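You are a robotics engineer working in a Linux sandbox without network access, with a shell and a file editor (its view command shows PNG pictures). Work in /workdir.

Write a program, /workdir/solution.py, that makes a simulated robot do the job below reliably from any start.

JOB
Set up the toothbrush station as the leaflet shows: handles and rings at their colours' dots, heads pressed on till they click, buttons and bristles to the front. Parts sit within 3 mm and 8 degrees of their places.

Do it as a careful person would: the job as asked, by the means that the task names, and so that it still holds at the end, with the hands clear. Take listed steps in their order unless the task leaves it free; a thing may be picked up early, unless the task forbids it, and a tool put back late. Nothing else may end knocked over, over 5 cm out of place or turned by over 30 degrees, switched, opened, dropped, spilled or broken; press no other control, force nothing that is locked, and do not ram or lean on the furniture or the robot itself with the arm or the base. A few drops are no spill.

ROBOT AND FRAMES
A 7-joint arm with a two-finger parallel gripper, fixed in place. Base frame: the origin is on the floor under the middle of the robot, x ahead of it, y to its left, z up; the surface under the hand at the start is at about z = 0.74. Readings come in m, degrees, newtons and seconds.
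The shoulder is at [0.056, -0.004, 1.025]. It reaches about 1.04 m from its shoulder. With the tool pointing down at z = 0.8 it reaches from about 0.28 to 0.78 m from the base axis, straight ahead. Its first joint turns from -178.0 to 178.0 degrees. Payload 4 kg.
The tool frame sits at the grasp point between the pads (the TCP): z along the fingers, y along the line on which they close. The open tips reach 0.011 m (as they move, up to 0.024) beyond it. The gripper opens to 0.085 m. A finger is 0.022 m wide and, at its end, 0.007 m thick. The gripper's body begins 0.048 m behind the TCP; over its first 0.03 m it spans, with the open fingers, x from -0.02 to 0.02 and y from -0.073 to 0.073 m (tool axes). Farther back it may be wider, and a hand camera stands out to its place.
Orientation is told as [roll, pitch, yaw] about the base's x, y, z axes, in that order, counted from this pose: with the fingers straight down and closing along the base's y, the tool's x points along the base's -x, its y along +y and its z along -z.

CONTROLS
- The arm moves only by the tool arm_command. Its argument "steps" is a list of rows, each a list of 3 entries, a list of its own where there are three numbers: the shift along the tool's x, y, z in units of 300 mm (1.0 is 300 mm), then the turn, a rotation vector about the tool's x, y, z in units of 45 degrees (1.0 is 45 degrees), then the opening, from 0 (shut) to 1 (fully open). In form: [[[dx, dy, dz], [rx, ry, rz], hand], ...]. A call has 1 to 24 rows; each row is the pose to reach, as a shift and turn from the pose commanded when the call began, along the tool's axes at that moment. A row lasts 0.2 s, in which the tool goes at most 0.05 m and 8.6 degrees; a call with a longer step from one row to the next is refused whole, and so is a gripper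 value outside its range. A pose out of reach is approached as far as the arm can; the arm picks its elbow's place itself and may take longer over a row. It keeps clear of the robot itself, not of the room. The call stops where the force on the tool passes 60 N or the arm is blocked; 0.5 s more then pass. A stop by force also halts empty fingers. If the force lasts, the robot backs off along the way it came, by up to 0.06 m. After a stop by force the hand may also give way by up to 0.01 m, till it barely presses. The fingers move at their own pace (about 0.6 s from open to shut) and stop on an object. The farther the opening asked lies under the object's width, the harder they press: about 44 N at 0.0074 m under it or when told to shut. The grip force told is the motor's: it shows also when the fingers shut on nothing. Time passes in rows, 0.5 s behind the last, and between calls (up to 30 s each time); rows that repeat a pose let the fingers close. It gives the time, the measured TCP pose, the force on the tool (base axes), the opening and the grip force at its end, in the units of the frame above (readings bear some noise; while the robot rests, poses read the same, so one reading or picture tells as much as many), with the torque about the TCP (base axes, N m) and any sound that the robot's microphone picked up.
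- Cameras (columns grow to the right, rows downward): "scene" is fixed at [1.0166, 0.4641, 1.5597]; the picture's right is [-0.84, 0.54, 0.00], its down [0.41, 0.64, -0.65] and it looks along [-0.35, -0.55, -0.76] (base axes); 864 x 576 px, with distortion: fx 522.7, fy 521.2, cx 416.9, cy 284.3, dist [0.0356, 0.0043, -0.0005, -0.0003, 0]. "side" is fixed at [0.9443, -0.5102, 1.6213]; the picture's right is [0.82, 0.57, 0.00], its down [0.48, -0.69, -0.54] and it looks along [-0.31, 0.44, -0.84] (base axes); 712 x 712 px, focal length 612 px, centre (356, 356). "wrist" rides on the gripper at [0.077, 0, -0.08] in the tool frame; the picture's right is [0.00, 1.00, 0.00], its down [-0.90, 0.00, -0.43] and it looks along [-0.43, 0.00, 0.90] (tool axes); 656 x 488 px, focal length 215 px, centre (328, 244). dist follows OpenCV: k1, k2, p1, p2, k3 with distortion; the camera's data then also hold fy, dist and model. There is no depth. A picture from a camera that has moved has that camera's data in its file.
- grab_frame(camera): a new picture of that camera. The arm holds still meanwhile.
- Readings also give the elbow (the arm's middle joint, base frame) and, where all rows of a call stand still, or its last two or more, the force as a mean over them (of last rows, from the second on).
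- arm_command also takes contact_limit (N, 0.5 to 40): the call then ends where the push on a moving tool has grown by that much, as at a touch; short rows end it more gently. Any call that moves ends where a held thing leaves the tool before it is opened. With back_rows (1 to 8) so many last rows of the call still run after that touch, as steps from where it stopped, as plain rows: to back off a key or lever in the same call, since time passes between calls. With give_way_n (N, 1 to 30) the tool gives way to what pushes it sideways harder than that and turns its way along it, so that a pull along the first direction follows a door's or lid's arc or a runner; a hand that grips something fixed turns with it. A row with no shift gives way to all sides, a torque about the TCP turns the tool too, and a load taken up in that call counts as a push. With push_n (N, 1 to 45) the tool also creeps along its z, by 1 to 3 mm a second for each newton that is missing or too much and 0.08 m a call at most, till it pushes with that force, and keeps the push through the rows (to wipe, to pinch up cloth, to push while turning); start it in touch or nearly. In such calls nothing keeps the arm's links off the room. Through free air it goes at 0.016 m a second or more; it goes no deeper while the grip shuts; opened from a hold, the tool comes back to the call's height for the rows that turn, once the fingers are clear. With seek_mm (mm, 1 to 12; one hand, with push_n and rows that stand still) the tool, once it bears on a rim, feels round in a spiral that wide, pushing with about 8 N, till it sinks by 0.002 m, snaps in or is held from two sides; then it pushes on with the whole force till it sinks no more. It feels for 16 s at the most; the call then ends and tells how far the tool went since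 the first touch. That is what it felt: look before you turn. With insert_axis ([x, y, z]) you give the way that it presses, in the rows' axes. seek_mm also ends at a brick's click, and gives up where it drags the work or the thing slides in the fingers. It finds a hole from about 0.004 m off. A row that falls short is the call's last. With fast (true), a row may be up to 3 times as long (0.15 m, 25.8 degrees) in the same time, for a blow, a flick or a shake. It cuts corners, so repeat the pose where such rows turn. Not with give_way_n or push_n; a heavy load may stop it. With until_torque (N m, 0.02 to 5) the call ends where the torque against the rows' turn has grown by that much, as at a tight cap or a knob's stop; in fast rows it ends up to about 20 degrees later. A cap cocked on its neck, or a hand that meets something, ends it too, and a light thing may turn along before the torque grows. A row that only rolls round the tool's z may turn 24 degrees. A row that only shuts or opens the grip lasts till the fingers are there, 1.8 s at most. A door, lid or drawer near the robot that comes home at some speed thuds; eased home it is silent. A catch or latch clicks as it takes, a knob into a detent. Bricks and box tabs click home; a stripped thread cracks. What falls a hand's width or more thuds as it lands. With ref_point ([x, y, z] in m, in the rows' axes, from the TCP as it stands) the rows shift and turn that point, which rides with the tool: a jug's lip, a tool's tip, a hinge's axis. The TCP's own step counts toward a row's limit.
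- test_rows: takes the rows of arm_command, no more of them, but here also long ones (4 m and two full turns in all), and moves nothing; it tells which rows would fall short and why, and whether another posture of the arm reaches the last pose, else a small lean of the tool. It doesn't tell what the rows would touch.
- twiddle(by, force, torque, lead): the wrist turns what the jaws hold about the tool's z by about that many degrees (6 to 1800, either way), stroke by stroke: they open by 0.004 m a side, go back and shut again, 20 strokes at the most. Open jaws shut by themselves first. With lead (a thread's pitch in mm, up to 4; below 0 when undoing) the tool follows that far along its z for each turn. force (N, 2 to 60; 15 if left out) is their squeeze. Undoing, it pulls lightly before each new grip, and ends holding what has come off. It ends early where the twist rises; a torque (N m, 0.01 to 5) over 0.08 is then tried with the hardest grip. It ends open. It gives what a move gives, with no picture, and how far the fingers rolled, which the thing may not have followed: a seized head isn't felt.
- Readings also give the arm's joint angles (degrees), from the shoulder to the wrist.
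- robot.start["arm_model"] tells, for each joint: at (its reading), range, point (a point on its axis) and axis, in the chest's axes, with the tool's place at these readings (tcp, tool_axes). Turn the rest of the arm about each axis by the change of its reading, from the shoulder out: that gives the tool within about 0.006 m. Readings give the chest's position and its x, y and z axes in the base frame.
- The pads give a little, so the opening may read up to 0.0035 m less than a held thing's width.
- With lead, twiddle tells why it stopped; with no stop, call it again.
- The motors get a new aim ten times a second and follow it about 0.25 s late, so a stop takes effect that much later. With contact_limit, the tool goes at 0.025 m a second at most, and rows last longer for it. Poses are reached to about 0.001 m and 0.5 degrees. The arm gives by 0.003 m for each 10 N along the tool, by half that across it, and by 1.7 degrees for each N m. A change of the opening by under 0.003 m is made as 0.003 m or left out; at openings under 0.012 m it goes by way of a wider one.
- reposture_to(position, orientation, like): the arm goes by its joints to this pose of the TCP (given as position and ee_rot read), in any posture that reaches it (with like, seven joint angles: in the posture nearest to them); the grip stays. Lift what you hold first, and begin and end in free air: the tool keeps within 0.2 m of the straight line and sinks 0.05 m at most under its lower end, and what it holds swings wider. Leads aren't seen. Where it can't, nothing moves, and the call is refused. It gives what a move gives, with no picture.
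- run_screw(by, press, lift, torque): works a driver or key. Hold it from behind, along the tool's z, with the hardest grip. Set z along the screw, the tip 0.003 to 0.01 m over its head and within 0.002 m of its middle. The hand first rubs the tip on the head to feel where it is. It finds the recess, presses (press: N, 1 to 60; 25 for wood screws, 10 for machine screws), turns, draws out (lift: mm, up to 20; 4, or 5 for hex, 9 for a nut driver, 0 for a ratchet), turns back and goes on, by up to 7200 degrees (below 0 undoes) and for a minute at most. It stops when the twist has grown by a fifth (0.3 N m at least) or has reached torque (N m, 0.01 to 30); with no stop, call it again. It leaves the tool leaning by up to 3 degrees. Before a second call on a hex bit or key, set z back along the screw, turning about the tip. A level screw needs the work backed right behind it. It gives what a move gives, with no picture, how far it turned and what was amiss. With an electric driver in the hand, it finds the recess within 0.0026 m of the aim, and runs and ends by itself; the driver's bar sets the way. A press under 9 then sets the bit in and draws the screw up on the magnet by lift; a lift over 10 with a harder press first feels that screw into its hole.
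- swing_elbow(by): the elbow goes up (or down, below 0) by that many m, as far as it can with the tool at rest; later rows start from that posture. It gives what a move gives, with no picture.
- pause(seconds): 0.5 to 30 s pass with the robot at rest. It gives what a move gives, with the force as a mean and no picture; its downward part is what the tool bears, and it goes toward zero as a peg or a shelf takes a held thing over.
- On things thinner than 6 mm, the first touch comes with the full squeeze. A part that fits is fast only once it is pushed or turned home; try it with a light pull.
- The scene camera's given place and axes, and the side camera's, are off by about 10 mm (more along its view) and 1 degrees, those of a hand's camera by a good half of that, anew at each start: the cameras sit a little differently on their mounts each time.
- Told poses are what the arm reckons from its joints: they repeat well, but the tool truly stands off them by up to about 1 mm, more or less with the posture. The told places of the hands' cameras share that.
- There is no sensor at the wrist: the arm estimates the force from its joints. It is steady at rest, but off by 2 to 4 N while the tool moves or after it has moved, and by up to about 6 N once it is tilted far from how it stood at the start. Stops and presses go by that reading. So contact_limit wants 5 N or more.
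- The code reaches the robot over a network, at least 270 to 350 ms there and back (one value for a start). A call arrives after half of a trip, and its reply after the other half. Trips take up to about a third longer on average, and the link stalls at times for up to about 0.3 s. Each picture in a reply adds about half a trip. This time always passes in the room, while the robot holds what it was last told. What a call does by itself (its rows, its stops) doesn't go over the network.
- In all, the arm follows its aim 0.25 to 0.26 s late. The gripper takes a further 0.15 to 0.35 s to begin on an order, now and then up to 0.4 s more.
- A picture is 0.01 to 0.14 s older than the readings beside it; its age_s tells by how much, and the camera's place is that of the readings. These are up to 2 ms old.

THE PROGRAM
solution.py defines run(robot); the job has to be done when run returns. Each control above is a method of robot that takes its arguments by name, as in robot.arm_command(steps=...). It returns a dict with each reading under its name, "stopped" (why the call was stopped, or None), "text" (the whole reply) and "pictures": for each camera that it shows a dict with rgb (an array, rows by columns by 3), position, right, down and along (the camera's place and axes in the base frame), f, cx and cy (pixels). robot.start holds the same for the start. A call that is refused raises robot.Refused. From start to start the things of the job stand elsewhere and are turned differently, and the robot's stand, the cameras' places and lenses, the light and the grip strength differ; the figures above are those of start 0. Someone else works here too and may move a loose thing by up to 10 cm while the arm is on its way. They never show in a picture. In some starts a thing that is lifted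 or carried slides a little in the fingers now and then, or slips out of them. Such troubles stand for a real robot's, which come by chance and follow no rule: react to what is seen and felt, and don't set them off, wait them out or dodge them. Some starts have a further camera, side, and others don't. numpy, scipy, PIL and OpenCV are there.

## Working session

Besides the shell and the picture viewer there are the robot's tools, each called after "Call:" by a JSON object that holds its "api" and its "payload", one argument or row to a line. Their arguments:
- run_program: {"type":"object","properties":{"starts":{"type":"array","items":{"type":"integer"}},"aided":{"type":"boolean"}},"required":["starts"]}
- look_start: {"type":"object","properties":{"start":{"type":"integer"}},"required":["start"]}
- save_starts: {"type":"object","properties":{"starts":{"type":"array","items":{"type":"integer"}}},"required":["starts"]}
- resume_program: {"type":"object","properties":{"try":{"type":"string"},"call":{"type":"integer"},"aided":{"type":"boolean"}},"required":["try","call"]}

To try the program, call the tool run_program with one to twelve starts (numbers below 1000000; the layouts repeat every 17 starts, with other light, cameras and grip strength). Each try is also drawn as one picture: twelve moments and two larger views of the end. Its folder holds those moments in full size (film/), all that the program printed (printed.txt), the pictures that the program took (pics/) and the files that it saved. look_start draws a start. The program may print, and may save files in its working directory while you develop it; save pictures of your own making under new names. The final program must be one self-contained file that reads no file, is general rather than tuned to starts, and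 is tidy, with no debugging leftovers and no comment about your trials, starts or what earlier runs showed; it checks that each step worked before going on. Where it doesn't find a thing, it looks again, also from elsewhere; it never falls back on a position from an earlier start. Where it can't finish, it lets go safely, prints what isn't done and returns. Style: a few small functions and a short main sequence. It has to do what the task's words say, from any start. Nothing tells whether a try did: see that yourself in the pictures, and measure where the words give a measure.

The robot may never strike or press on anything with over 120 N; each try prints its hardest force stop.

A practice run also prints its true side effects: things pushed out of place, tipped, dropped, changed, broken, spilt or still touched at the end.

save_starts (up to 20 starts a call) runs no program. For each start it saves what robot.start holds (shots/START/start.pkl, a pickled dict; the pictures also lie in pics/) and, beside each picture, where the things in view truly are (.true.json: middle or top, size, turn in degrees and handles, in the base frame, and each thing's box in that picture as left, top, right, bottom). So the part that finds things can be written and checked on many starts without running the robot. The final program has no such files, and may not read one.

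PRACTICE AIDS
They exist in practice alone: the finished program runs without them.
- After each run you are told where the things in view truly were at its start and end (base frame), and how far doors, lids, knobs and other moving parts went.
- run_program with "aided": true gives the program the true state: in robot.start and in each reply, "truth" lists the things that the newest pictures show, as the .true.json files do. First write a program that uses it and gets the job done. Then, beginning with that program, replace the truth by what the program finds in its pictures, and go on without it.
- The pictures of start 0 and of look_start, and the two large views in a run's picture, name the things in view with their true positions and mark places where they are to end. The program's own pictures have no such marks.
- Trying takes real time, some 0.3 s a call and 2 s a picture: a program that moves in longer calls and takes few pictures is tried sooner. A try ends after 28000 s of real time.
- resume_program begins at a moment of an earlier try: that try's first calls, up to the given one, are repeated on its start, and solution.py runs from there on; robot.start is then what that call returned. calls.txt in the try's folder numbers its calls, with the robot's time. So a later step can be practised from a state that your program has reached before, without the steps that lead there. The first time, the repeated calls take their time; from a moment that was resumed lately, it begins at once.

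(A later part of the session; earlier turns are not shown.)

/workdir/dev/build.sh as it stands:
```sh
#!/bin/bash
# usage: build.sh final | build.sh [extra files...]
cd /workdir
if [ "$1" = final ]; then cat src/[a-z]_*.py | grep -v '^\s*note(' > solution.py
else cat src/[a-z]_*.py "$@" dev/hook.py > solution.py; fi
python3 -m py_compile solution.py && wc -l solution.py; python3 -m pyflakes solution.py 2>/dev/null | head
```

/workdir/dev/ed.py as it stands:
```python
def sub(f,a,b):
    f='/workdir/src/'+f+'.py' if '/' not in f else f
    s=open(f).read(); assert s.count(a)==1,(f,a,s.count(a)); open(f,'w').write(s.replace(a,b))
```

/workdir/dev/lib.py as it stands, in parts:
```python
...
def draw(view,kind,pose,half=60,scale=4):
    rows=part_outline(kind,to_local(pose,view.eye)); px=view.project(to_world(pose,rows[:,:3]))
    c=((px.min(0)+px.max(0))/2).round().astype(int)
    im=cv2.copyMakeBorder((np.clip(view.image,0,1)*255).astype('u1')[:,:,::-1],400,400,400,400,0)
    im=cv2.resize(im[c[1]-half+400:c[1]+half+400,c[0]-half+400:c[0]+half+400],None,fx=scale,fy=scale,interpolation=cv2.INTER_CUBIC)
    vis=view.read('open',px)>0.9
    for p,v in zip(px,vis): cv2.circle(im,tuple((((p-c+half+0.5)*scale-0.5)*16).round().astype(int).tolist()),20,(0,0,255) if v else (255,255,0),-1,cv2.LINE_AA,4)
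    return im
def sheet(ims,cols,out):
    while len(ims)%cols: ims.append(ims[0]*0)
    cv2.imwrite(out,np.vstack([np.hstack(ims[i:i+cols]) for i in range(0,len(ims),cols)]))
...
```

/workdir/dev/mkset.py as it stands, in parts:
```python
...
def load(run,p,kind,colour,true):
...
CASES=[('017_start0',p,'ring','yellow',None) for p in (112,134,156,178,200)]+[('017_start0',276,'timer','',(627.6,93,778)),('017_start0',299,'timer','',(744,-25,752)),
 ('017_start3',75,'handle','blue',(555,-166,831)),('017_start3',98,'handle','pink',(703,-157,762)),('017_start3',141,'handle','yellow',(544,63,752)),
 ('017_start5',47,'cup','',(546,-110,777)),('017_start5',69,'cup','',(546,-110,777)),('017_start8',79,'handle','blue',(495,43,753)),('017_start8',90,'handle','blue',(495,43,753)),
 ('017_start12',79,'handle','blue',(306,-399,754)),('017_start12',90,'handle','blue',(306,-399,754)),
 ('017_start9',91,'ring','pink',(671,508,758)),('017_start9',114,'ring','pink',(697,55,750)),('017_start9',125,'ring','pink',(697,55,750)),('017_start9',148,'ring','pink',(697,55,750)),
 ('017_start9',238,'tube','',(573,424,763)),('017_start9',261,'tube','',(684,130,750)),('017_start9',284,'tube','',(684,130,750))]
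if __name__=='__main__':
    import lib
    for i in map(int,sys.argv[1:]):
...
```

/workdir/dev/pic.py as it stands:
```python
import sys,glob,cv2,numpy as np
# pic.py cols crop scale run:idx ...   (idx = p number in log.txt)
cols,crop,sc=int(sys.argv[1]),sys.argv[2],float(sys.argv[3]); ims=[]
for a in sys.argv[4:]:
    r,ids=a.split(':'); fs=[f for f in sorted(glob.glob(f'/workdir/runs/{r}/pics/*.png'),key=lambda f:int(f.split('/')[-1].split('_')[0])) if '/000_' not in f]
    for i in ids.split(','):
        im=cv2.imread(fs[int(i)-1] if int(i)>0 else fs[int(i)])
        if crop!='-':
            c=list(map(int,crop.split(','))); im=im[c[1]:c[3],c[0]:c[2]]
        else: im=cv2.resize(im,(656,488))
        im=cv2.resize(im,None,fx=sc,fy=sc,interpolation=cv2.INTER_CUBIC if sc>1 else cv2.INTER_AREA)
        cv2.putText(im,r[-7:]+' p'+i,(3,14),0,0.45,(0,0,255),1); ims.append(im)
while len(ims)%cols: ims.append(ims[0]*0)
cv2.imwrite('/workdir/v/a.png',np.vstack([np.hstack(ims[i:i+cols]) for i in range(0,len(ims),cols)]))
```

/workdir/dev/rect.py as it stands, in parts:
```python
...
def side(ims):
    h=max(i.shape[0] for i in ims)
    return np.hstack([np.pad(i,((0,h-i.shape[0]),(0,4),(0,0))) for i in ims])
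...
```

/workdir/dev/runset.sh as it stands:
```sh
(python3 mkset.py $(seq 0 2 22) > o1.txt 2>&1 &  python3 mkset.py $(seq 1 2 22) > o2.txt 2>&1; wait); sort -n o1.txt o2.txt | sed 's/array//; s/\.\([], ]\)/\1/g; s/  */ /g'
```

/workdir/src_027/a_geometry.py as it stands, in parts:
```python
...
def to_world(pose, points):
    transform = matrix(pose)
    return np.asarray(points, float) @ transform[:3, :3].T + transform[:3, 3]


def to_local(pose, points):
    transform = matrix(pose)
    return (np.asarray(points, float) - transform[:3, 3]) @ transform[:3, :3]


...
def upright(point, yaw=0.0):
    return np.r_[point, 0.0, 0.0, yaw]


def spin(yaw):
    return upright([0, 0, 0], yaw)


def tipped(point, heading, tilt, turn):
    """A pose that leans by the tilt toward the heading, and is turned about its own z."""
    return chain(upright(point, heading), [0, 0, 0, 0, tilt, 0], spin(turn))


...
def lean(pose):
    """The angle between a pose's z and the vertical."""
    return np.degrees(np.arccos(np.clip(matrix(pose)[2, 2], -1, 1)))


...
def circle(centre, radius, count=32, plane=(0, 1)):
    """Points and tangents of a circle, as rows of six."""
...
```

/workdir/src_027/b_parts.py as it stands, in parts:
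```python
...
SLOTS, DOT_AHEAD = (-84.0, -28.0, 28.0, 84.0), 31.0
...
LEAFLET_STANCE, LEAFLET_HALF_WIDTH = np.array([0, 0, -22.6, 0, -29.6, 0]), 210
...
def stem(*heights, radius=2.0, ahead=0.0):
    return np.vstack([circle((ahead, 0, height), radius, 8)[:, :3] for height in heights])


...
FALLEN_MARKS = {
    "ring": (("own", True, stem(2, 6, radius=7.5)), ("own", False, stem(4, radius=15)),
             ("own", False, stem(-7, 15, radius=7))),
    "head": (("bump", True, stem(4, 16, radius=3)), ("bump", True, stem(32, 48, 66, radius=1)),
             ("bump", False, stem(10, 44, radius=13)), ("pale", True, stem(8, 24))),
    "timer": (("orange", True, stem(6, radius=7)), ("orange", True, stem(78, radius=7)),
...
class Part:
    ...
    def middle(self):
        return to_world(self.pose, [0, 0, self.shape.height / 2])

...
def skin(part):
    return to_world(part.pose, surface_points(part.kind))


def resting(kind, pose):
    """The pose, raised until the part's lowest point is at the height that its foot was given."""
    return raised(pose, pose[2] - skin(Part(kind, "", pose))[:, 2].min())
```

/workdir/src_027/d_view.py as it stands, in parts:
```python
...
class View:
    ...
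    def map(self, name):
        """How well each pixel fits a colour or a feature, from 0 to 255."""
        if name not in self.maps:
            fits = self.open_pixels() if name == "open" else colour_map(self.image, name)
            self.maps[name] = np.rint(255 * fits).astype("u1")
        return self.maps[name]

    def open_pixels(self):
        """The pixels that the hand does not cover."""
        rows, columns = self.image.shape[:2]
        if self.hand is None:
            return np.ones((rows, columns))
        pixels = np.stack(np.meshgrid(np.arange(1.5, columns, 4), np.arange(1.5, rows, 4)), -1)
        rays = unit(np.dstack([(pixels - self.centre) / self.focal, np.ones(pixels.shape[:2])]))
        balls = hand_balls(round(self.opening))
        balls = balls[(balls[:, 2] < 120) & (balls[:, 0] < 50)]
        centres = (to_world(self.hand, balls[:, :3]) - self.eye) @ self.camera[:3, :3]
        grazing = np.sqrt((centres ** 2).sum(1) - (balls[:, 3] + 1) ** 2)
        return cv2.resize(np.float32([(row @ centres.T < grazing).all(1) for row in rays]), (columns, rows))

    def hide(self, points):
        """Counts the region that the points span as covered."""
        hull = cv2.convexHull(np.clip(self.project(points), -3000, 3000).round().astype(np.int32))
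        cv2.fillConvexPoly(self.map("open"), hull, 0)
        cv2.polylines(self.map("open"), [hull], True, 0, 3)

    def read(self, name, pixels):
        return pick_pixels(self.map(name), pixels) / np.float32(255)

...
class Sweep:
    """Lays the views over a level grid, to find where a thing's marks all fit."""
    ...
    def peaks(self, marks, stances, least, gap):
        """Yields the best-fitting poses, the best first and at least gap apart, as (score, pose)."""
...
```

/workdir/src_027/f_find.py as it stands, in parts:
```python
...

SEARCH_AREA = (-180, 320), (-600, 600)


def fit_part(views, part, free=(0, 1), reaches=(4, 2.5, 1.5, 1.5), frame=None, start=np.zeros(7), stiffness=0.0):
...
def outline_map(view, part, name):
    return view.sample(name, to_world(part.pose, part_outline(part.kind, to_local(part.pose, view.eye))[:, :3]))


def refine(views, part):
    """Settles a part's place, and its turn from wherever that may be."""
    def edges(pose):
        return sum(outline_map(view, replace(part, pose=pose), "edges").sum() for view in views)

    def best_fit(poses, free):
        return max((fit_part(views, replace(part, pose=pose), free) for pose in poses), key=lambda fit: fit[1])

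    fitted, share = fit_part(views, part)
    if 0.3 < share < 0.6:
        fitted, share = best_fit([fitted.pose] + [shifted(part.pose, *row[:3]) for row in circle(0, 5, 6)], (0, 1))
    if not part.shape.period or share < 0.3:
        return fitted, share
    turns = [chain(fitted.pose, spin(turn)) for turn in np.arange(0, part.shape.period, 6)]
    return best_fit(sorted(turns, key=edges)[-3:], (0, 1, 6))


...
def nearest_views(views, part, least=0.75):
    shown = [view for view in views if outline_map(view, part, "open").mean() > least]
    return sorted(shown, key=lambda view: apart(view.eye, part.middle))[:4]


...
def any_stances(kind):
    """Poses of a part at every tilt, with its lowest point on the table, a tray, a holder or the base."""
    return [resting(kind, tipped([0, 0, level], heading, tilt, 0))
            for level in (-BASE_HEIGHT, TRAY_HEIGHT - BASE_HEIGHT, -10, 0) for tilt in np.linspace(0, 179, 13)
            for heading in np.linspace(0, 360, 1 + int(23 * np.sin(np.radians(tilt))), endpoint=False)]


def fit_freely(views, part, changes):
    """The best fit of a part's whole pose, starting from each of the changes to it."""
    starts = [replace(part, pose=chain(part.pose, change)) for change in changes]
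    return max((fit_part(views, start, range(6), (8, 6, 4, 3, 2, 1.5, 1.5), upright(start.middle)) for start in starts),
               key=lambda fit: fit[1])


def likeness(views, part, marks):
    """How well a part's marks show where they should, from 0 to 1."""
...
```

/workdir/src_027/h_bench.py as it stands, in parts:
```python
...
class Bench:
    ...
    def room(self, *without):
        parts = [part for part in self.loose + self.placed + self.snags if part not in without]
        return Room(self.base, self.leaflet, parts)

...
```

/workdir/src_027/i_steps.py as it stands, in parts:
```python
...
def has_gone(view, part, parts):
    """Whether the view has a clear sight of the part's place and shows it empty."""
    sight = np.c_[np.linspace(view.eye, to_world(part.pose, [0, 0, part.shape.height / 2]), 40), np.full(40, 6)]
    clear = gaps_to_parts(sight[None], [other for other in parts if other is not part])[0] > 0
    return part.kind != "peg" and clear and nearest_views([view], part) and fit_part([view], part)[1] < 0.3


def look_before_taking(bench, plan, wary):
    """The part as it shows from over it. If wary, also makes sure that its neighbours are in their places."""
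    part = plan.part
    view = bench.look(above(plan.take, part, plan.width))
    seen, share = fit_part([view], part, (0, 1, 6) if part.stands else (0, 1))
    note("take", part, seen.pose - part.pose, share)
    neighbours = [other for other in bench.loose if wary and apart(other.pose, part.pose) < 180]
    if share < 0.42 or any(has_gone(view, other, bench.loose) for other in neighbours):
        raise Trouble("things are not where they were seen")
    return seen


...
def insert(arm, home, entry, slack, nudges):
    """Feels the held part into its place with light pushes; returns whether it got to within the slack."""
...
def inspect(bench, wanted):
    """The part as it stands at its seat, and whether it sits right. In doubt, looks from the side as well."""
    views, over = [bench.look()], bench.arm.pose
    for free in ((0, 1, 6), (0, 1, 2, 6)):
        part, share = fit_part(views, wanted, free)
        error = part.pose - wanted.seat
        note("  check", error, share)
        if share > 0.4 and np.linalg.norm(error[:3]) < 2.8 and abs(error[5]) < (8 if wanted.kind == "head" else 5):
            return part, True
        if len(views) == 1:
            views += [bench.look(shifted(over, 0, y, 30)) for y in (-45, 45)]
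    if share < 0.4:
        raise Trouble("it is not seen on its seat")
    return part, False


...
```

View /workdir/v/a.png

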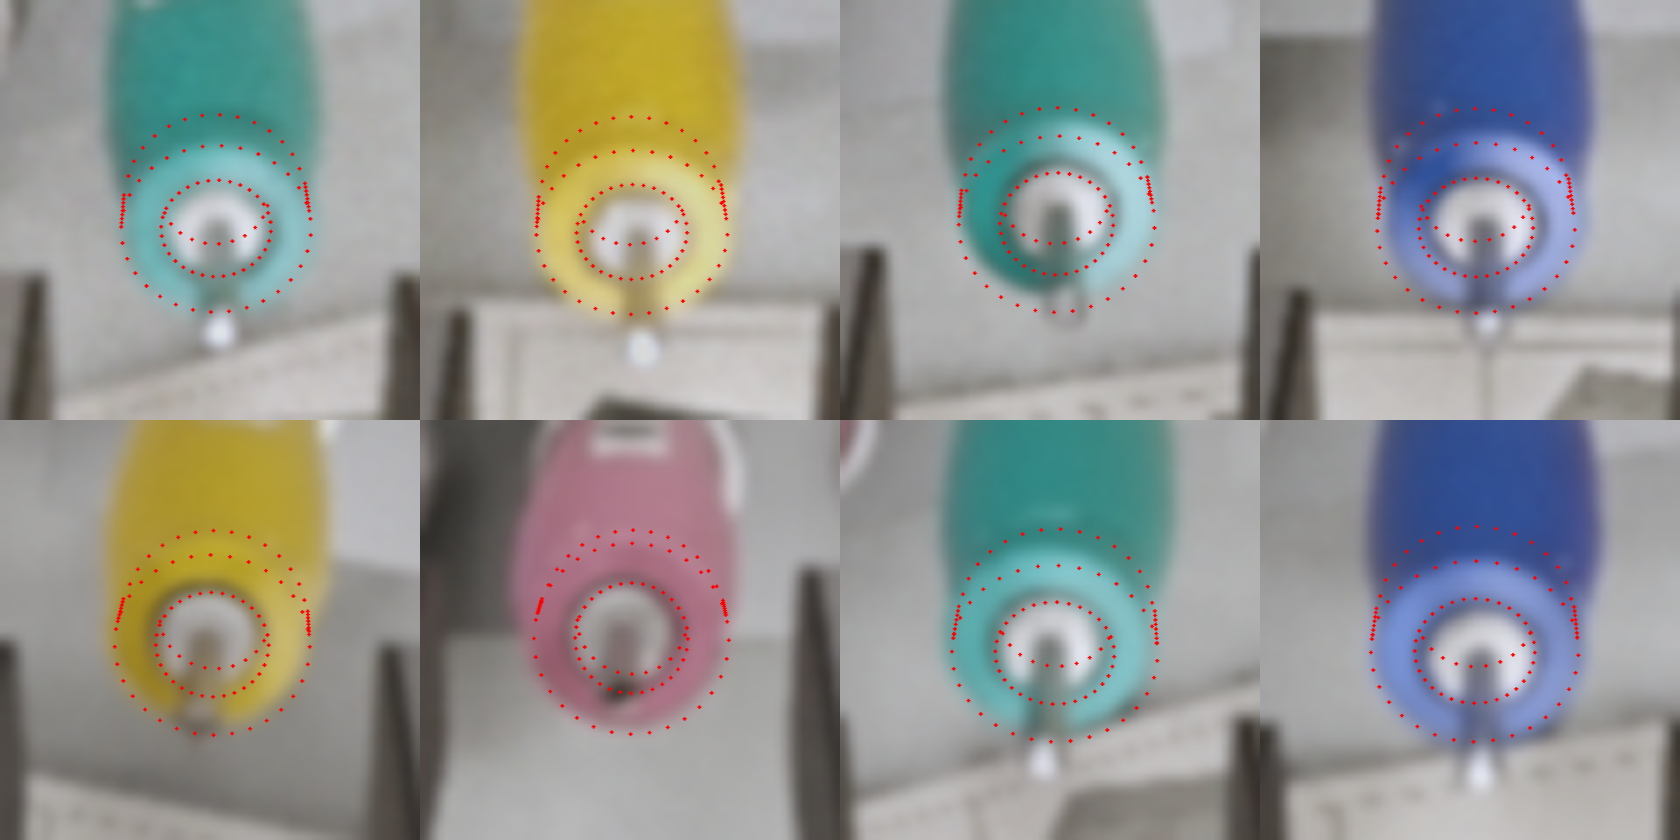

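```bash
cd /workdir; python3 - <<'E'
import sys; sys.path.insert(0,'dev')
from ed import sub
sub('f_find','SEARCH_AREA = (-180, 320), (-600, 600)\n','SEARCH_AREA = (-180, 320), (-600, 600)\nFAINTEST = 0.32  # with a smaller share of its edges found, a part is not there\n')
sub('f_find','if 0.3 < share < 0.6:','if FAINTEST < share < 0.6:')
sub('f_find','or share < 0.3:','or share < FAINTEST:')
sub('i_steps','part)[1] < 0.3\n','part)[1] < FAINTEST\n')
sub('i_steps','if share < 0.42 or','if share < FAINTEST or')
sub('i_steps','if share > 0.4 and','if share > FAINTEST and')
sub('i_steps','    if share < 0.4:\n','    if share < FAINTEST:\n')
s=open('dev/mkset.py').read()
s=s.replace("(684,130,750))]\nif","(684,130,750)),\n ('027_start357',111,'head','',(676,298,755)),('027_start357',123,'head','',(748,41,747)),('027_start357',134,'head','',(748,41,747)),('027_start357',145,'head','',(748,41,747))]\nif")
open('dev/mkset.py','w').write(s)
E
sed -i 's/seq 0 2 22/seq 0 2 26/; s/seq 1 2 22/seq 1 2 26/' dev/runset.sh; cd dev; time bash runset.sh | cut -d'|' -f1-2 > before.txt; cd ..; python3 - <<'E'
import sys; sys.path.insert(0,'dev')
from ed import sub
sub('f_find','''    for view, points in product(views, [skin(part) for part in room.parts] + dots):''','''    for view, points in product(views, [skin(part) for part in room.parts] + dots + [sheet]):''')
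sub('f_find','''    dots = [to_world''','''    sheet = to_world(room.leaflet, list(product([0], (-LEAFLET_HALF_WIDTH, LEAFLET_HALF_WIDTH), (0, 170))))
    dots = [to_world''')
E
cd dev; time bash runset.sh | cut -d'|' -f1-2 > after.txt; paste -d'\n' before.txt after.txt | cut -c1-130
```

```text
0 start0 112 ring -> None | 
0 start0 112 ring -> None | 
1 start0 134 ring -> None | [568 202 759] 157 s0.57 m0.03
1 start0 134 ring -> None | [568 202 759] 157 s0.57 m0.03
2 start0 156 ring -> None | 
2 start0 156 ring -> None | 
3 start0 178 ring -> None | 
3 start0 178 ring -> None | 
4 start0 200 ring -> None | 
4 start0 200 ring -> None | 
5 start0 276 timer -> (([627, 93, 778]), 'err', 0) | [628 93 778] 60 s0.68 m0.49 
5 start0 276 timer -> (([627, 93, 778]), 'err', 0) | [628 93 778] 60 s0.68 m0.49 
6 start0 299 timer -> (([744, -24, 752]), 'err', 1) | [744 -24 752] 90 s0.73 m0.61 
6 start0 299 timer -> (([744, -24, 752]), 'err', 1) | [744 -24 752] 90 s0.73 m0.61 
7 start3 75 handle -> (([ 556, -166, 831]), 'err', 1) | [ 555 -166 830] 12 s0.82 m0.77 
7 start3 75 handle -> None | [ 561 -166 814] 167 s0.55 m0.53 
8 start3 98 handle -> (([ 703, -157, 761]), 'err', 1) | [ 703 -157 761] 92 s0.71 m0.66 
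8 start3 98 handle -> (([ 703, -157, 761]), 'err', 1) | [ 703 -157 761] 92 s0.71 m0.66 
9 start3 141 handle -> (([544, 62, 753]), 'err', 2) | [544 62 753] 91 s0.68 m0.62 
9 start3 141 handle -> (([544, 62, 753]), 'err', 2) | [544 62 753] 91 s0.68 m0.62 
10 start5 47 cup -> (([ 546, -109, 776]), 'err', 1) | [ 546 -109 776] 36 s0.83 m0.77 
10 start5 47 cup -> (([ 546, -109, 776]), 'err', 1) | [ 546 -109 776] 36 s0.83 m0.77 
11 start5 69 cup -> (([ 546, -109, 776]), 'err', 1) | [ 546 -109 776] 36 s0.87 m0.84 
11 start5 69 cup -> (([ 546, -109, 776]), 'err', 1) | [ 546 -109 776] 36 s0.87 m0.84 
12 start8 79 handle -> (([496, 43, 755]), 'err', 2) | [496 43 755] 90 s0.86 m0.82 
12 start8 79 handle -> (([518, 62, 780]), 'err', 40) | [518 62 780] 79 s0.64 m0.55 
13 start8 90 handle -> (([496, 42, 754]), 'err', 2) | [496 42 754] 91 s0.86 m0.81 
13 start8 90 handle -> None | [521 40 783] 71 s0.42 m0.34 
14 start12 79 handle -> (([ 306, -399, 755]), 'err', 1) | [ 306 -399 755] 91 s0.81 m0.74 
14 start12 79 handle -> None | [ 290 -413 754] 82 s0.70 m0.66 
15 start12 90 handle -> (([ 306, -400, 756]), 'err', 2) | [ 306 -400 756] 92 s0.92 m0.88 
15 start12 90 handle -> None | [ 315 -392 758] 108 s0.77 m0.73 
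16 start9 91 ring -> (([669, 508, 758]), 'err', 2) | [669 508 758] 89 s0.77 m0.64 
16 start9 91 ring -> (([669, 508, 758]), 'err', 2) | [669 508 758] 89 s0.77 m0.64 
17 start9 114 ring -> (([697, 59, 748]), 'err', 4) | [697 59 748] 110 s0.60 m0.47 
17 start9 114 ring -> (([697, 59, 748]), 'err', 4) | [697 59 748] 110 s0.60 m0.47 
18 start9 125 ring -> (([696, 56, 748]), 'err', 2) | [696 56 748] 89 s0.67 m0.55 
18 start9 125 ring -> (([696, 56, 748]), 'err', 2) | [696 56 748] 89 s0.67 m0.55 
19 start9 148 ring -> (([697, 55, 749]), 'err', 1) | [697 55 749] 92 s0.59 m0.49 
19 start9 148 ring -> (([697, 55, 749]), 'err', 1) | [697 55 749] 92 s0.59 m0.49 
20 start9 238 tube -> (([573, 424, 763]), 'err', 1) | [573 424 763] 87 s0.96 m0.91 
20 start9 238 tube -> (([573, 424, 763]), 'err', 1) | [573 424 763] 87 s0.96 m0.91 
21 start9 261 tube -> (([686, 130, 752]), 'err', 3) | [686 130 752] 95 s0.75 m0.69 
21 start9 261 tube -> (([686, 130, 752]), 'err', 3) | [686 130 752] 95 s0.75 m0.69 
22 start9 284 tube -> (([685, 129, 751]), 'err', 2) | [685 129 751] 95 s0.77 m0.71 
22 start9 284 tube -> (([685, 129, 751]), 'err', 2) | [685 129 751] 95 s0.77 m0.71 
23 start357 111 head -> (([676, 298, 755]), 'err', 0) | [676 298 755] 89 s0.94 m0.84 
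23 start357 111 head -> (([676, 298, 755]), 'err', 0) | [676 298 755] 89 s0.94 m0.84 
24 start357 123 head -> (([748, 41, 746]), 'err', 1) | [748 41 746] 90 s0.91 m0.83 
24 start357 123 head -> (([748, 41, 746]), 'err', 1) | [748 41 746] 90 s0.91 m0.83 
25 start357 134 head -> (([ 501, -119, 775]), 'err', 296) | [ 489 -155 745] 112 s0.62 m0.52 
25 start357 134 head -> None | [750 41 746] 82 s0.47 m0.40 
26 start357 145 head -> (([748, 41, 747]), 'err', 1) | [748 41 747] 90 s0.89 m0.78 
26 start357 145 head -> (([748, 41, 747]), 'err', 1) | [748 41 747] 90 s0.89 m0.78 
real	3m30.080s
user	6m51.320s
sys	0m0.588s

real	3m49.895s
user	7m30.325s
sys	0m0.701s
```

```bash
cd /workdir; python3 - <<'E'
import sys; sys.path.insert(0,'dev')
from ed import sub
sub('f_find',' + dots + [sheet]):',' + dots):')
sub('f_find','''    sheet = to_world(room.leaflet, list(product([0], (-LEAFLET_HALF_WIDTH, LEAFLET_HALF_WIDTH), (0, 170))))\n''','')
E
cd dev; cat > t_25.py <<'E'
from mkset import *
import lib
lib.note=lambda *a: None
true=Part(*pickle.load(open('case26.pkl','rb'))[3][0])
for c in (25,26):
    views,room=load(*CASES[c]); base=room.base
    dots = [to_world(base, circle((DOT_AHEAD, y, 0), 7)[:, :3]) for y in SLOTS]
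    for view, points in product(views, [skin(part) for part in room.parts] + dots): view.hide(points)
    print('open',[round(float(outline_map(v,true,'open').mean()),2) for v in views])
    near=nearest_views(views,true,0.6); print(len(near),fit_freely(near,true,[spin(0)])[1], [round(likeness(near,true,[m]),2) for m in FALLEN_MARKS['head']])
    marks=FALLEN_MARKS['head']
    pk=list(islice(Sweep(views, base, *SEARCH_AREA).peaks(marks, any_stances('head'), 0.15, 6), 400))
    print(len(pk),[round(float(p[0]),2) for p in pk[::20]])
    print([(i,round(float(s),2),Part('head','',p).middle.round(),round(lean(p))) for i,(s,p) in enumerate(pk) if np.linalg.norm(Part('head','',p).middle-true.middle)<30][:8])
    print([to_local(base,Part('head','',p).middle).round().tolist() for s,p in pk[:30]])
    if c==25: sheet([draw(v,'head',true.pose,half=50,scale=3) for v in near]+[cv2.cvtColor(cv2.resize(near[0].map('bump'),(300,300)),8)],5,'/workdir/v/a.png')
E
python3 t_25.py | sed 's/array//g; s/np.float32//g'
```

```text
open [1.0, 1.0, 0.0, 0.0, 0.43, 1.0, 1.0, 1.0, 1.0, 1.0, 1.0]
4 0.8584392014519057 [(0.87), (1.0), (0.78), (1.0)]
400 [0.92, 0.69, 0.58, 0.54, 0.5, 0.49, 0.46, 0.44, 0.43, 0.42, 0.41, 0.4, 0.4, 0.39, 0.38, 0.38, 0.37, 0.37, 0.36, 0.36]
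[(36, 0.6, ([749.,  39., 751.]), 90), (59, 0.54, ([749.,  41., 751.]), 89), (77, 0.5, ([747.,  48., 756.]), 75), (126, 0.46, ([747.,  59., 751.]), 89), (241, 0.4, ([753.,  26., 756.]), 75), (265, 0.39, ([746.,  48., 756.]), 75), (292, 0.38, ([747.,  53., 751.]), 90), (369, 0.36, ([746.,  36., 775.]), 30)]
[[15.0, -54.0, 37.0], [3.0, -56.0, 9.0], [11.0, -54.0, 28.0], [3.0, -58.0, 10.0], [8.0, 9.0, 27.0], [-6.0, 59.0, 13.0], [21.0, -6.0, 38.0], [5.0, 0.0, 17.0], [8.0, 61.0, 35.0], [8.0, 57.0, 31.0], [6.0, -0.0, 7.0], [15.0, -4.0, 37.0], [7.0, -2.0, 10.0], [-12.0, 55.0, 7.0], [-4.0, 55.0, 9.0], [11.0, -4.0, 37.0], [-29.0, 32.0, 16.0], [-6.0, 55.0, 15.0], [-15.0, 42.0, 15.0], [2.0, 61.0, 27.0], [15.0, -2.0, 18.0], [-8.0, 54.0, 15.0], [10.0, 61.0, 37.0], [-16.0, 17.0, 35.0], [-4.0, 54.0, -4.0], [-21.0, 68.0, 10.0], [9.0, -52.0, 27.0], [-14.0, 52.0, 7.0], [-25.0, 24.0, 28.0], [-2.0, 51.0, 25.0]]
open [1.0, 1.0, 0.37, 0.0, 1.0, 1.0, 1.0, 1.0, 1.0, 1.0, 1.0]
4 0.8938053097345132 [(0.85), (1.0), (0.76), (1.0)]
400 [0.94, 0.63, 0.57, 0.54, 0.53, 0.51, 0.5, 0.49, 0.48, 0.47, 0.45, 0.44, 0.43, 0.42, 0.41, 0.41, 0.4, 0.39, 0.39, 0.38]
[(31, 0.6, ([749.,  41., 751.]), 90), (53, 0.55, ([749.,  39., 751.]), 89), (79, 0.53, ([749.,  46., 756.]), 75), (173, 0.47, ([747.,  52., 764.]), 60), (223, 0.44, ([748.,  41., 771.]), 45), (252, 0.42, ([748.,  41., 764.]), 60), (312, 0.4, ([753.,  21., 751.]), 90), (363, 0.39, ([750.,  52., 771.]), 45)]
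[[8.0, -0.0, 7.0], [15.0, 0.0, 27.0], [18.0, -0.0, 25.0], [-33.0, 22.0, 16.0], [7.0, -0.0, 9.0], [-31.0, 24.0, 27.0], [15.0, -50.0, 28.0], [-18.0, 48.0, 10.0], [13.0, 64.0, 36.0], [7.0, -52.0, 10.0], [13.0, 62.0, 38.0], [-29.0, -24.0, 37.0], [18.0, -47.0, 35.0], [-22.0, 46.0, 8.0], [-19.0, 50.0, 17.0], [-25.0, 48.0, 37.0], [4.0, -53.0, 7.0], [-10.0, 51.0, 3.0], [-94.0, -154.0, -4.0], [-93.0, -152.0, -4.0], [-1.0, 56.0, 8.0], [-34.0, 44.0, 14.0], [-89.0, -151.0, 3.0], [-1.0, 59.0, 24.0], [10.0, -51.0, 15.0], [-91.0, -149.0, -0.0], [-91.0, -157.0, 3.0], [11.0, 64.0, 37.0], [-14.0, 51.0, 18.0], [-94.0, -145.0, -8.0]]
```

View /workdir/v/a.png

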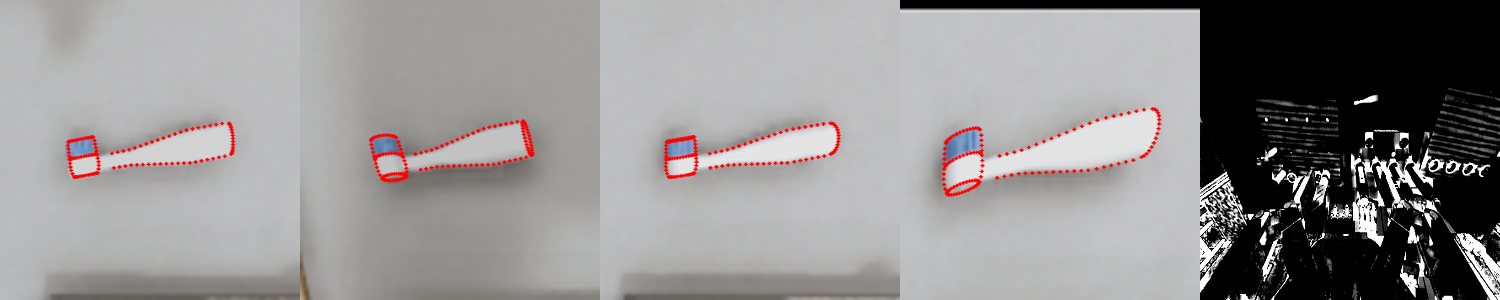

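```bash
cd /workdir; python3 - <<'E'
import sys; sys.path.insert(0,'dev')
from ed import sub
sub('f_find','''    return [resting(kind, tipped([0, 0, level], heading, tilt, 0))
''','''    return [resting(kind, tipped([0, 0, level], heading, tilt, turn)) for turn in search_turns(kind, 90)
''')
sub('f_find','''    turns = range(0, 360, 45) if kind == "head" else [0]
    stances = [upright([0, 0, level], turn) for level in levels for turn in turns]''','''    stances = [upright([0, 0, level], turn) for level in levels for turn in search_turns(kind, 45)]''')
sub('f_find','''def nearest_views(''','''def search_turns(kind, step):
    """The turns at which to try a part's marks; only a head's differ from side to side."""
    return range(0, 360, step) if kind == "head" else [0]


def nearest_views(''')
sub('b_parts','''("bump", False, stem(10, 44, radius=13)), ("pale", True, stem(8, 24))),''','''("bump", False, stem(10, 44, radius=13)), ("pale", True, stem(8, 24)),
             ("bristles", True, stem(66, radius=3, ahead=8))),''')
sub('b_parts','''# A fallen ring may hide its bore and a head its bristles; only the sand tells a fallen timer's foot from its top.''','''# A fallen ring may hide its bore, a head has to stand out on the table, and only the sand tells a timer's foot.''')
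E
cd dev; time (python3 mkset.py 23 25 > o1.txt & /usr/bin/time -v python3 mkset.py 24 26 > o2.txt 2> o3.txt; wait); cat o1.txt o2.txt | sed 's/array//; s/  */ /g'; grep Maxim o3.txt
```

```text
23 start357 111 head -> (([676., 298., 755.]), 'err', 0) | [676. 298. 755.] 89 s0.94 m0.83 | [676. 298. 755.] 89 s0.94 m0.83 | [676. 298. 755.] 89 s0.94 m0.83 | [676. 298. 755.] 89 s0.94 m0.83
25 start357 134 head -> (([748., 42., 747.]), 'err', 1) | [748. 42. 747.] 91 s0.87 m0.75 | [748. 42. 747.] 91 s0.86 m0.74 | [748. 42. 747.] 91 s0.87 m0.75 | [748. 42. 747.] 91 s0.86 m0.74
real	1m12.107s
user	1m12.904s
sys	0m0.914s
```

```bash
cd /workdir/dev; cat o3.txt | head -3; time python3 - <<'E'
import resource,sys
sys.argv=['x','24','26']
exec(open('mkset.py').read())
print(resource.getrusage(0).ru_maxrss/1024)
E
cat drop.py m_drops.py
```

```text
bash: line 188: /usr/bin/time: No such file or directory
24 start357 123 head -> (array([748.,  41., 746.]), 'err', 1) | [748.  41. 746.] 90 s0.91 m0.82 | [748.  41. 746.] 90 s0.91 m0.82 | [748.  41. 746.] 90 s0.91 m0.82 | [748.  41. 746.] 90 s0.91 m0.82
26 start357 145 head -> (array([748.,  41., 747.]), 'err', 1) | [748.  41. 747.] 90 s0.89 m0.77 | [748.  41. 747.] 90 s0.90 m0.77 | [748.  41. 747.] 90 s0.90 m0.77 | [748.  41. 747.] 90 s0.90 m0.77
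255.55078125


# ---- dev: injected drops
_drop = {'armed': None, 'rng': None}
class _Dropper:
    def __init__(s, robot):
        s._r = robot; s.start = robot.start; s.Refused = robot.Refused
        _drop['rng'] = np.random.default_rng(int(abs(robot.start['pictures']['scene']['position'][0]) * 1e6) + SEED)
    def __getattr__(s, name): return getattr(s._r, name)
    def arm_command(s, steps, **kw):
        if _drop['armed'] is not None and len(steps) > 2:
            if _drop['armed'] < len(steps) or 'contact_limit' in kw:
                k = min(_drop['armed'], len(steps) - 1); _drop['armed'] = None
                rows = [[a, b, c if i < k else _drop['open']] for i, (a, b, c) in enumerate(steps[:k + 3])]
                rep = s._r.arm_command(steps=rows + rows[-1:])
                note('    DROP at', np.multiply(rep['position'], 1000), rep.get('heard'))
                s._r.arm_command(steps=[[[0, 0, 0], [0, 0, 0], _drop['open']]] * 3)
                return s._r.arm_command(steps=[[[0, 0, -0.1], [0, 0, 0], _drop['open']], [[0, 0, -0.2], [0, 0, 0], _drop['open']], [[0, 0, -0.2], [0, 0, 0], 0]] + [[[0, 0, -0.2], [0, 0, 0], 0]] * 5)
            _drop['armed'] -= len(steps)
        return s._r.arm_command(steps=steps, **kw)
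def arm_drop(bench, low=1, high=18):
    _drop['armed'] = int(_drop['rng'].integers(low, high)); _drop['open'] = (bench.held.shape.width + 8) / 85


SEED = 1
_take, _plan = take_part, {'now': False}
def take_part(bench, plan, wary):
    _take(bench, plan, wary)
    if _plan['now']:
        _plan['now'] = False; arm_drop(bench)
def run(robot):
    bench = Bench(_Dropper(robot))
    locate_base(bench); steps = leaflet_steps(bench); survey(bench, steps)
    todo, skipped, rng = list(steps), [], _drop['rng']
    kinds = rng.choice(['cup', 'handle', 'ring', 'head', 'timer', 'tube'], 3, replace=False, p=[.2, .2, .2, .2, .1, .1])
    chosen = [[s for s in todo if s.kind == k][rng.integers(4) if k not in ('timer', 'tube') else 0] for k in kinds]
    print('drops:', ', '.join(map(str, chosen)))
    for step in todo:
        if step in skipped: continue
        steps.remove(step); steps.insert(0, step); _plan['now'] = step in chosen
        try: carry_out(bench, steps)
        except Trouble as t:
            print('GAVE UP', t); note('GAVE UP', t)
            break
        steps.remove(step)
    with suppress(Trouble):
        free_hand(bench); bench.arm.rise(SAFE_HEIGHT)
real	1m10.998s
user	1m11.724s
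sys	0m0.888s
```

```bash
cd /workdir; dev/build.sh dev/m_resume.py
```

```text
1540 solution.py
```

Call:
{"api": "resume_program", "payload": {
  "try": "017_start5",
  "call": 99
}}

```text
start 5: the program ran to its end; ended at 461 s after 133 calls; force stops 0; side effects: none; picture: runs/028_start5/film.png
truly, at the start (base frame, m): drip cup middle [0.69, -0.428, 0.766], turned -9.0 degrees; teal brush handle middle [0.51, -0.333, 0.829], turned 90.0 degrees; teal marker ring middle [0.655, 0.173, 0.752], turned 90.0 degrees; drip cup middle [0.664, -0.326, 0.766], turned -38.0 degrees; pink brush handle middle [0.51, -0.461, 0.829], turned 90.0 degrees; pink marker ring middle [0.655, 0.301, 0.752], turned 90.0 degrees; drip cup middle [0.59, -0.341, 0.766], turned -169.0 degrees; blue brush handle middle [0.51, -0.269, 0.829], turned 90.0 degrees; blue marker ring middle [0.655, 0.109, 0.752], turned 90.0 degrees; drip cup middle [0.678, -0.26, 0.766], turned -133.0 degrees; yellow brush handle middle [0.51, -0.397, 0.829], turned 90.0 degrees; yellow marker ring middle [0.635, 0.223, 0.752], turned -95.0 degrees; mint toothpaste tube middle [0.53, 0.313, 0.811], turned -137.0 degrees; sand timer middle [0.489, 0.188, 0.79], turned -53.0 degrees; brush head middle [0.577, 0.109, 0.784], turned 90.0 degrees; brush head middle [0.577, 0.173, 0.784], turned 90.0 degrees
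truly, at the end (base frame, m): drip cup middle [0.69, -0.428, 0.766], turned -9.0 degrees; teal brush handle middle [0.51, -0.333, 0.829], turned 90.0 degrees; teal marker ring middle [0.655, 0.173, 0.752], turned 90.0 degrees; drip cup middle [0.664, -0.326, 0.766], turned -37.0 degrees; pink brush handle middle [0.51, -0.461, 0.829], turned 90.0 degrees; pink marker ring middle [0.655, 0.301, 0.752], turned 90.0 degrees; drip cup middle [0.543, -0.163, 0.764], turned -159.0 degrees; blue brush handle middle [0.51, -0.269, 0.829], turned 90.0 degrees; blue marker ring middle [0.655, 0.109, 0.752], turned 90.0 degrees; drip cup middle [0.543, -0.108, 0.764], turned -158.0 degrees; yellow brush handle middle [0.51, -0.397, 0.829], turned 90.0 degrees; yellow marker ring middle [0.635, 0.223, 0.752], turned -95.0 degrees; mint toothpaste tube middle [0.53, 0.313, 0.811], turned -137.0 degrees; sand timer middle [0.489, 0.188, 0.79], turned -53.0 degrees; brush head middle [0.577, 0.109, 0.784], turned 90.0 degrees; brush head middle [0.577, 0.173, 0.784], turned 90.0 degrees
```

Call:
{"api": "resume_program", "payload": {
  "try": "017_start8",
  "call": 281
}}

```text
start 8: the program ran to its end; ended at 995 s after 234 calls; force stops 0; side effects: none; picture: runs/029_start8/film.png
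truly, at the start (base frame, m): drip cup middle [0.645, -0.396, 0.766], turned 12.0 degrees; teal brush handle middle [0.56, -0.283, 0.829], turned 90.0 degrees; teal marker ring middle [0.696, 0.204, 0.752], turned -24.0 degrees; drip cup middle [0.61, -0.338, 0.766], turned 90.0 degrees; pink brush handle middle [0.56, -0.411, 0.829], turned 90.0 degrees; pink marker ring middle [0.715, 0.348, 0.752], turned 90.0 degrees; drip cup middle [0.726, -0.34, 0.766], turned -99.0 degrees; blue brush handle middle [0.56, -0.219, 0.829], turned 90.0 degrees; blue marker ring middle [0.717, 0.156, 0.752], turned 90.0 degrees; drip cup middle [0.725, -0.213, 0.766], turned 30.0 degrees; yellow brush handle middle [0.56, -0.347, 0.829], turned 90.0 degrees; yellow marker ring middle [0.701, 0.28, 0.752], turned -169.0 degrees; mint toothpaste tube middle [0.583, 0.354, 0.811], turned -11.0 degrees; sand timer middle [0.532, 0.326, 0.79], turned -12.0 degrees; brush head middle [0.639, 0.155, 0.784], turned 90.0 degrees; brush head middle [0.639, 0.219, 0.784], turned 90.0 degrees
truly, at the end (base frame, m): drip cup middle [0.593, -0.058, 0.764], turned 3.0 degrees; teal brush handle middle [0.594, -0.113, 0.831], turned 90.0 degrees; teal marker ring middle [0.696, 0.204, 0.752], turned -24.0 degrees; drip cup middle [0.593, 0.054, 0.764], turned 95.0 degrees; pink brush handle middle [0.594, -0.058, 0.831], turned 90.0 degrees; pink marker ring middle [0.715, 0.348, 0.752], turned 90.0 degrees; drip cup middle [0.593, -0.002, 0.764], turned -28.0 degrees; blue brush handle middle [0.594, -0.001, 0.831], turned 46.0 degrees; blue marker ring middle [0.717, 0.156, 0.752], turned 90.0 degrees; drip cup middle [0.593, -0.113, 0.764], turned 40.0 degrees; yellow brush handle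 middle [0.56, -0.347, 0.829], turned 90.0 degrees; yellow marker ring middle [0.701, 0.28, 0.752], turned -169.0 degrees; mint toothpaste tube middle [0.583, 0.354, 0.811], turned -11.0 degrees; sand timer middle [0.532, 0.326, 0.79], turned -12.0 degrees; brush head middle [0.639, 0.155, 0.784], turned 90.0 degrees; brush head middle [0.639, 0.219, 0.784], turned 90.0 degrees
<run_path>.Trouble: the arm does not get there
```

Call:
{"api": "resume_program", "payload": {
  "try": "017_start9",
  "call": 938
}}

```text
start 9: the program ran to its end; ended at 2372 s after 216 calls; force stops 0; side effects: none; picture: runs/030_start9/film.png
truly, at the start (base frame, m): drip cup middle [0.635, -0.261, 0.766], turned 90.0 degrees; teal brush handle middle [0.51, -0.133, 0.829], turned 90.0 degrees; teal marker ring middle [0.647, 0.393, 0.752], turned -163.0 degrees; drip cup middle [0.596, -0.182, 0.766], turned -87.0 degrees; pink brush handle middle [0.51, -0.261, 0.829], turned 90.0 degrees; pink marker ring middle [0.655, 0.501, 0.752], turned 90.0 degrees; drip cup middle [0.672, -0.103, 0.766], turned -115.0 degrees; blue brush handle middle [0.51, -0.069, 0.829], turned 90.0 degrees; blue marker ring middle [0.636, 0.316, 0.752], turned -102.0 degrees; drip cup middle [0.687, -0.255, 0.766], turned -93.0 degrees; yellow brush handle middle [0.51, -0.197, 0.829], turned 90.0 degrees; yellow marker ring middle [0.64, 0.44, 0.752], turned -87.0 degrees; mint toothpaste tube middle [0.509, 0.409, 0.811], turned -23.0 degrees; sand timer middle [0.495, 0.455, 0.79], turned 90.0 degrees; brush head middle [0.577, 0.309, 0.784], turned 90.0 degrees; brush head middle [0.577, 0.373, 0.784], turned 90.0 degrees
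truly, at the end (base frame, m): drip cup middle [0.542, 0.148, 0.764], turned 151.0 degrees; teal brush handle middle [0.542, 0.037, 0.831], turned 89.0 degrees; teal marker ring middle [0.542, 0.036, 0.889], turned 110.0 degrees; drip cup middle [0.542, 0.092, 0.764], turned -27.0 degrees; pink brush handle middle [0.542, 0.092, 0.831], turned 90.0 degrees; pink marker ring middle [0.541, 0.092, 0.889], turned 39.0 degrees; drip cup middle [0.543, 0.037, 0.764], turned -104.0 degrees; blue brush handle middle [0.543, 0.148, 0.831], turned 92.0 degrees; blue marker ring middle [0.543, 0.148, 0.889], turned -122.0 degrees; drip cup middle [0.542, 0.204, 0.764], turned -38.0 degrees; yellow brush handle middle [0.541, 0.204, 0.831], turned 90.0 degrees; yellow marker ring middle [0.541, 0.204, 0.889], turned -78.0 degrees; mint toothpaste tube middle [0.604, 0.064, 0.809], turned 90.0 degrees; sand timer middle [0.604, 0.176, 0.788], turned 30.0 degrees; brush head middle [0.544, 0.037, 0.93], turned 90.0 degrees; brush head middle [0.544, 0.092, 0.93], turned 90.0 degrees
```

```bash
cd /workdir; for r in 028_start5 029_start8 030_start9; do echo == $r; grep -v 'stray\|^   [a-z]' runs/$r/log.txt | grep -v 'survey' | cut -c1-200 | head -60; done
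```

```text
== 028_start5
c31 p11 TROUBLE missing Counter({('cup', ''): 1})
c57 p22 RECOVER stand_up cup [546.5 -108.8 776.7] 36.85 3.55 [553.0 -111.6 799.6 0.0 20.0 -23.1] [690.2 -9.1 779.6 0.0 -16.8 -0.0] 7
c60 p23 take cup [0.3 -0.5 0.0 0.0 0.0 0.0] 0.94
c71 p23   gripped 37.30 25.60 [0.5 0.1 -0.4 -0.2 -0.1 0.4]
c77 p23   stood [0.5 0.8 1.3 0.1 -0.1 0.2] [-0.7 -0.3 -0.4] 36.70
c108 p34 plan cup 0.35 [697.0 -8.3 785.7 0.0 0.0 -0.0] [543.3 -107.1 791.7 0.0 0.0 -40.0]
c111 p35 take cup [0.2 -0.1 0.0 0.0 0.0 0.0] 0.97
c119 p35   gripped 36.70 25.80 [-0.3 0.3 0.6 0.1 -0.0 -0.1]
c126 p37   held [0.2 0.6 0.3] [0.7 -0.0 -0.0] 0.87 36.70 [0.3 -0.0 -47.3 -0.1 0.0 0.1]
c126 p37   seat [-0.0 0.1] 0.81
c129 p37   push (0, 0) [-0.2 0.2 0.4 -0.3 -0.1 0.2] [-0.5 -1.1 1.3] True
c132 p38   check [-0.5 -0.2 0.0 0.0 0.0 0.0] 0.79
== 029_start8
c33 p11 TROUBLE missing Counter({('handle', 'blue'): 1})
c61 p22 RECOVER stand_up blue handle [495.1 41.8 754.2] 90.50 inf None None 13.00
c61 p22 RECOVER roll_out blue handle [495.1 41.8 754.2] 90.50 2.01 [490.4 10.8 792.9 0.0 0.0 0.5] [512.4 11.0 792.9 0.0 0.0 0.5] 13.00
c70 p22   touch [0.9 -0.0 -1.1 -0.0 0.1 0.2] [0.1 -0.6 1.5] True
c71 p22   rolled [1.5 0.4 -2.2 -0.0 -0.1 0.3] [-0.5 0.3 6.0]
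c104 p33 TROUBLE missing Counter({('handle', 'blue'): 1})
c129 p44 RECOVER stand_up blue handle [511.0 43.3 753.6] 90.81 15.44 [511.6 14.9 775.3 0.0 20.0 91.3] [731.9 -114.0 791.9 0.0 -70.8 40.0] 7
c132 p45 take blue handle [0.2 -0.3 0.0 0.0 0.0 -0.0] 0.58
c144 p45   gripped 28.00 41.00 [0.2 0.8 -0.0 0.0 0.4 -0.1]
c150 p45   stood [0.9 -0.7 0.7 0.5 -0.1 -0.4] [0.0 0.8 3.5] 28.00
c183 p56 TROUBLE missing Counter({('handle', 'blue'): 1})
c207 p67 plan blue handle 4.07 [749.9 -101.9 865.3 0.0 10.0 -134.5] [594.2 -2.1 875.3 0.0 10.0 14.0]
c210 p68 take blue handle [-0.4 0.3 0.0 0.0 0.0 14.2] 0.81
c215 p68   gripped 26.20 40.60 [0.3 -0.1 0.1 -0.1 -0.1 -0.2]
c222 p70   held [-0.1 -0.2 -0.3] [-0.3 -0.1 -0.6] 0.67 26.20 [20.8 -0.0 -124.1 2.5 -9.6 346.0]
c222 p70   seat [-0.4 -0.4] 0.76
c226 p70   push (0, 0) [0.8 0.3 -0.0 0.1 0.1 0.1] [-0.9 -0.7 3.5] False
c229 p71   check [0.6 0.5 0.0 0.0 0.0 0.1] 0.72
c232 p71 Traceback (most recent call last):
  File "solution.py", line 1536, in run
    try: _run(p)
         ~~~~^^^
  File "solution.py", line 1505, in run
    bench.arm.rise(SAFE_HEIGHT)
    ~~~~~~~~~~~~~~^^^^^^^^^^^^^
  File "solution.py", line 461, in rise
    self.move(raised(self.pose, height - self.pose[2]), step=step)
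    ~~~~~~~~~^^^^^^^^^^^^^^^^^^^^^^^^^^^^^^^^^^^^^^^^^^^^^^^^^^^^^
  File "solution.py", line 451, in move
    raise Trouble("the arm does not get there")
<run_path>.Trouble: the arm does not get there

== 030_start9
c35 p11 TROUBLE missing Counter({('tube', ''): 1})
c63 p22 RECOVER stand_up tube [573.5 424.1 764.0] 87.17 0.93 [553.0 416.7 777.9 0.0 0.0 19.9] [687.6 32.8 770.5 -0.0 1.8 60.3] 13.00
c66 p23 take tube [0.3 0.4 0.0 0.0 0.0 0.0] 0.91
c72 p23   gripped 26.20 24.40 [-0.1 0.1 -0.6 -0.5 -0.1 -0.1]
c78 p23   stood [0.1 -0.4 -0.9 0.1 0.2 -0.1] [1.8 0.8 2.9] 25.80
c112 p34 TROUBLE missing Counter({('tube', ''): 1})
c141 p45 RECOVER stand_up tube [685.8 60.7 750.2] 94.79 4.49 [675.3 44.6 769.2 0.0 20.0 57.0] [689.5 36.2 783.2 -0.0 -74.8 60.3] 13.00
c144 p46 take tube [0.6 -0.3 0.0 -0.0 0.0 -0.0] 0.83
c156 p46   gripped 30.40 23.60 [-0.7 0.1 0.4 -0.3 0.1 -0.1]
c161 p46   stood [-0.6 0.6 -0.5 -0.5 -0.4 0.5] [-0.3 3.9 3.2] 30.40
c193 p57 plan tube 1.89 [695.7 51.7 876.6 0.0 0.0 -39.1] [604.1 64.8 882.6 0.0 0.0 90.3]
c196 p58 take tube [0.9 0.4 0.0 0.0 0.0 0.5] 0.84
c204 p58   gripped 4.60 20.20 [0.1 -0.1 -0.2 0.4 -0.1 -0.0]
c210 p60   held [-3.2 -0.1 -1.0] [-0.1 1.3 -0.0] 0.85 3.40 [-0.4 -0.0 -136.3 0.1 0.4 90.0]
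c210 p60   seat [0.2 -0.4] 0.65
c212 p60   push (0, 0) [0.0 -0.5 1.0 -0.4 -0.3 -0.1] [0.4 0.1 6.5] False
c215 p61   check [0.1 -1.0 0.0 0.0 0.0 -0.1] 0.79
```

```bash
cd /workdir; grep -A12 'c207 p67 survey\|c183 p56 survey' runs/029_start8/log.txt | grep 'handle\|survey'; grep 'p67   stray' runs/029_start8/log.txt; python3 - <<'E'
import pickle,numpy as np
L=pickle.load(open('runs/029_start8/log.pkl','rb'))
for i,(n,kw,r) in list(enumerate(L))[-5:]:
    if n!='grab_frame': print(i,n,len(kw.get('steps',[])),r.get('position'),r.get('ee_rot'),r.get('joint angles'),r.get('stopped'))
E
python3 dev/pic.py 3 130,60,530,360 1.5 029_start8:57,62,63,68,70,71
```

```text
c183 p56 survey 
   yellow handle [ 559.8 -347.2  747.6    0.     0.    -1.3] 
c207 p67 survey 
   blue handle [ 750.5 -101.3  739.6    0.     0.   211.5] 
   yellow handle [ 559.8 -347.3  747.6    0.     0.   360.1] 
230 arm_command 8 [0.5799, -0.0032, 1.1424] [0.0, -9.1, -165.5] [3.2, 39.7, 8.3, 31.9, -2.7, 117.4, 17.0] None
231 arm_command 3 [0.5761, -0.0034, 1.1472] [-0.3, -8.9, -165.4] [3.0, 38.9, 8.2, 32.4, -2.9, 117.5, 17.1] None
232 arm_command 3 [0.5727, -0.0038, 1.1522] [-0.3, -8.8, -165.4] [3.0, 38.5, 8.2, 32.2, -2.9, 118.0, 17.2] None
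```

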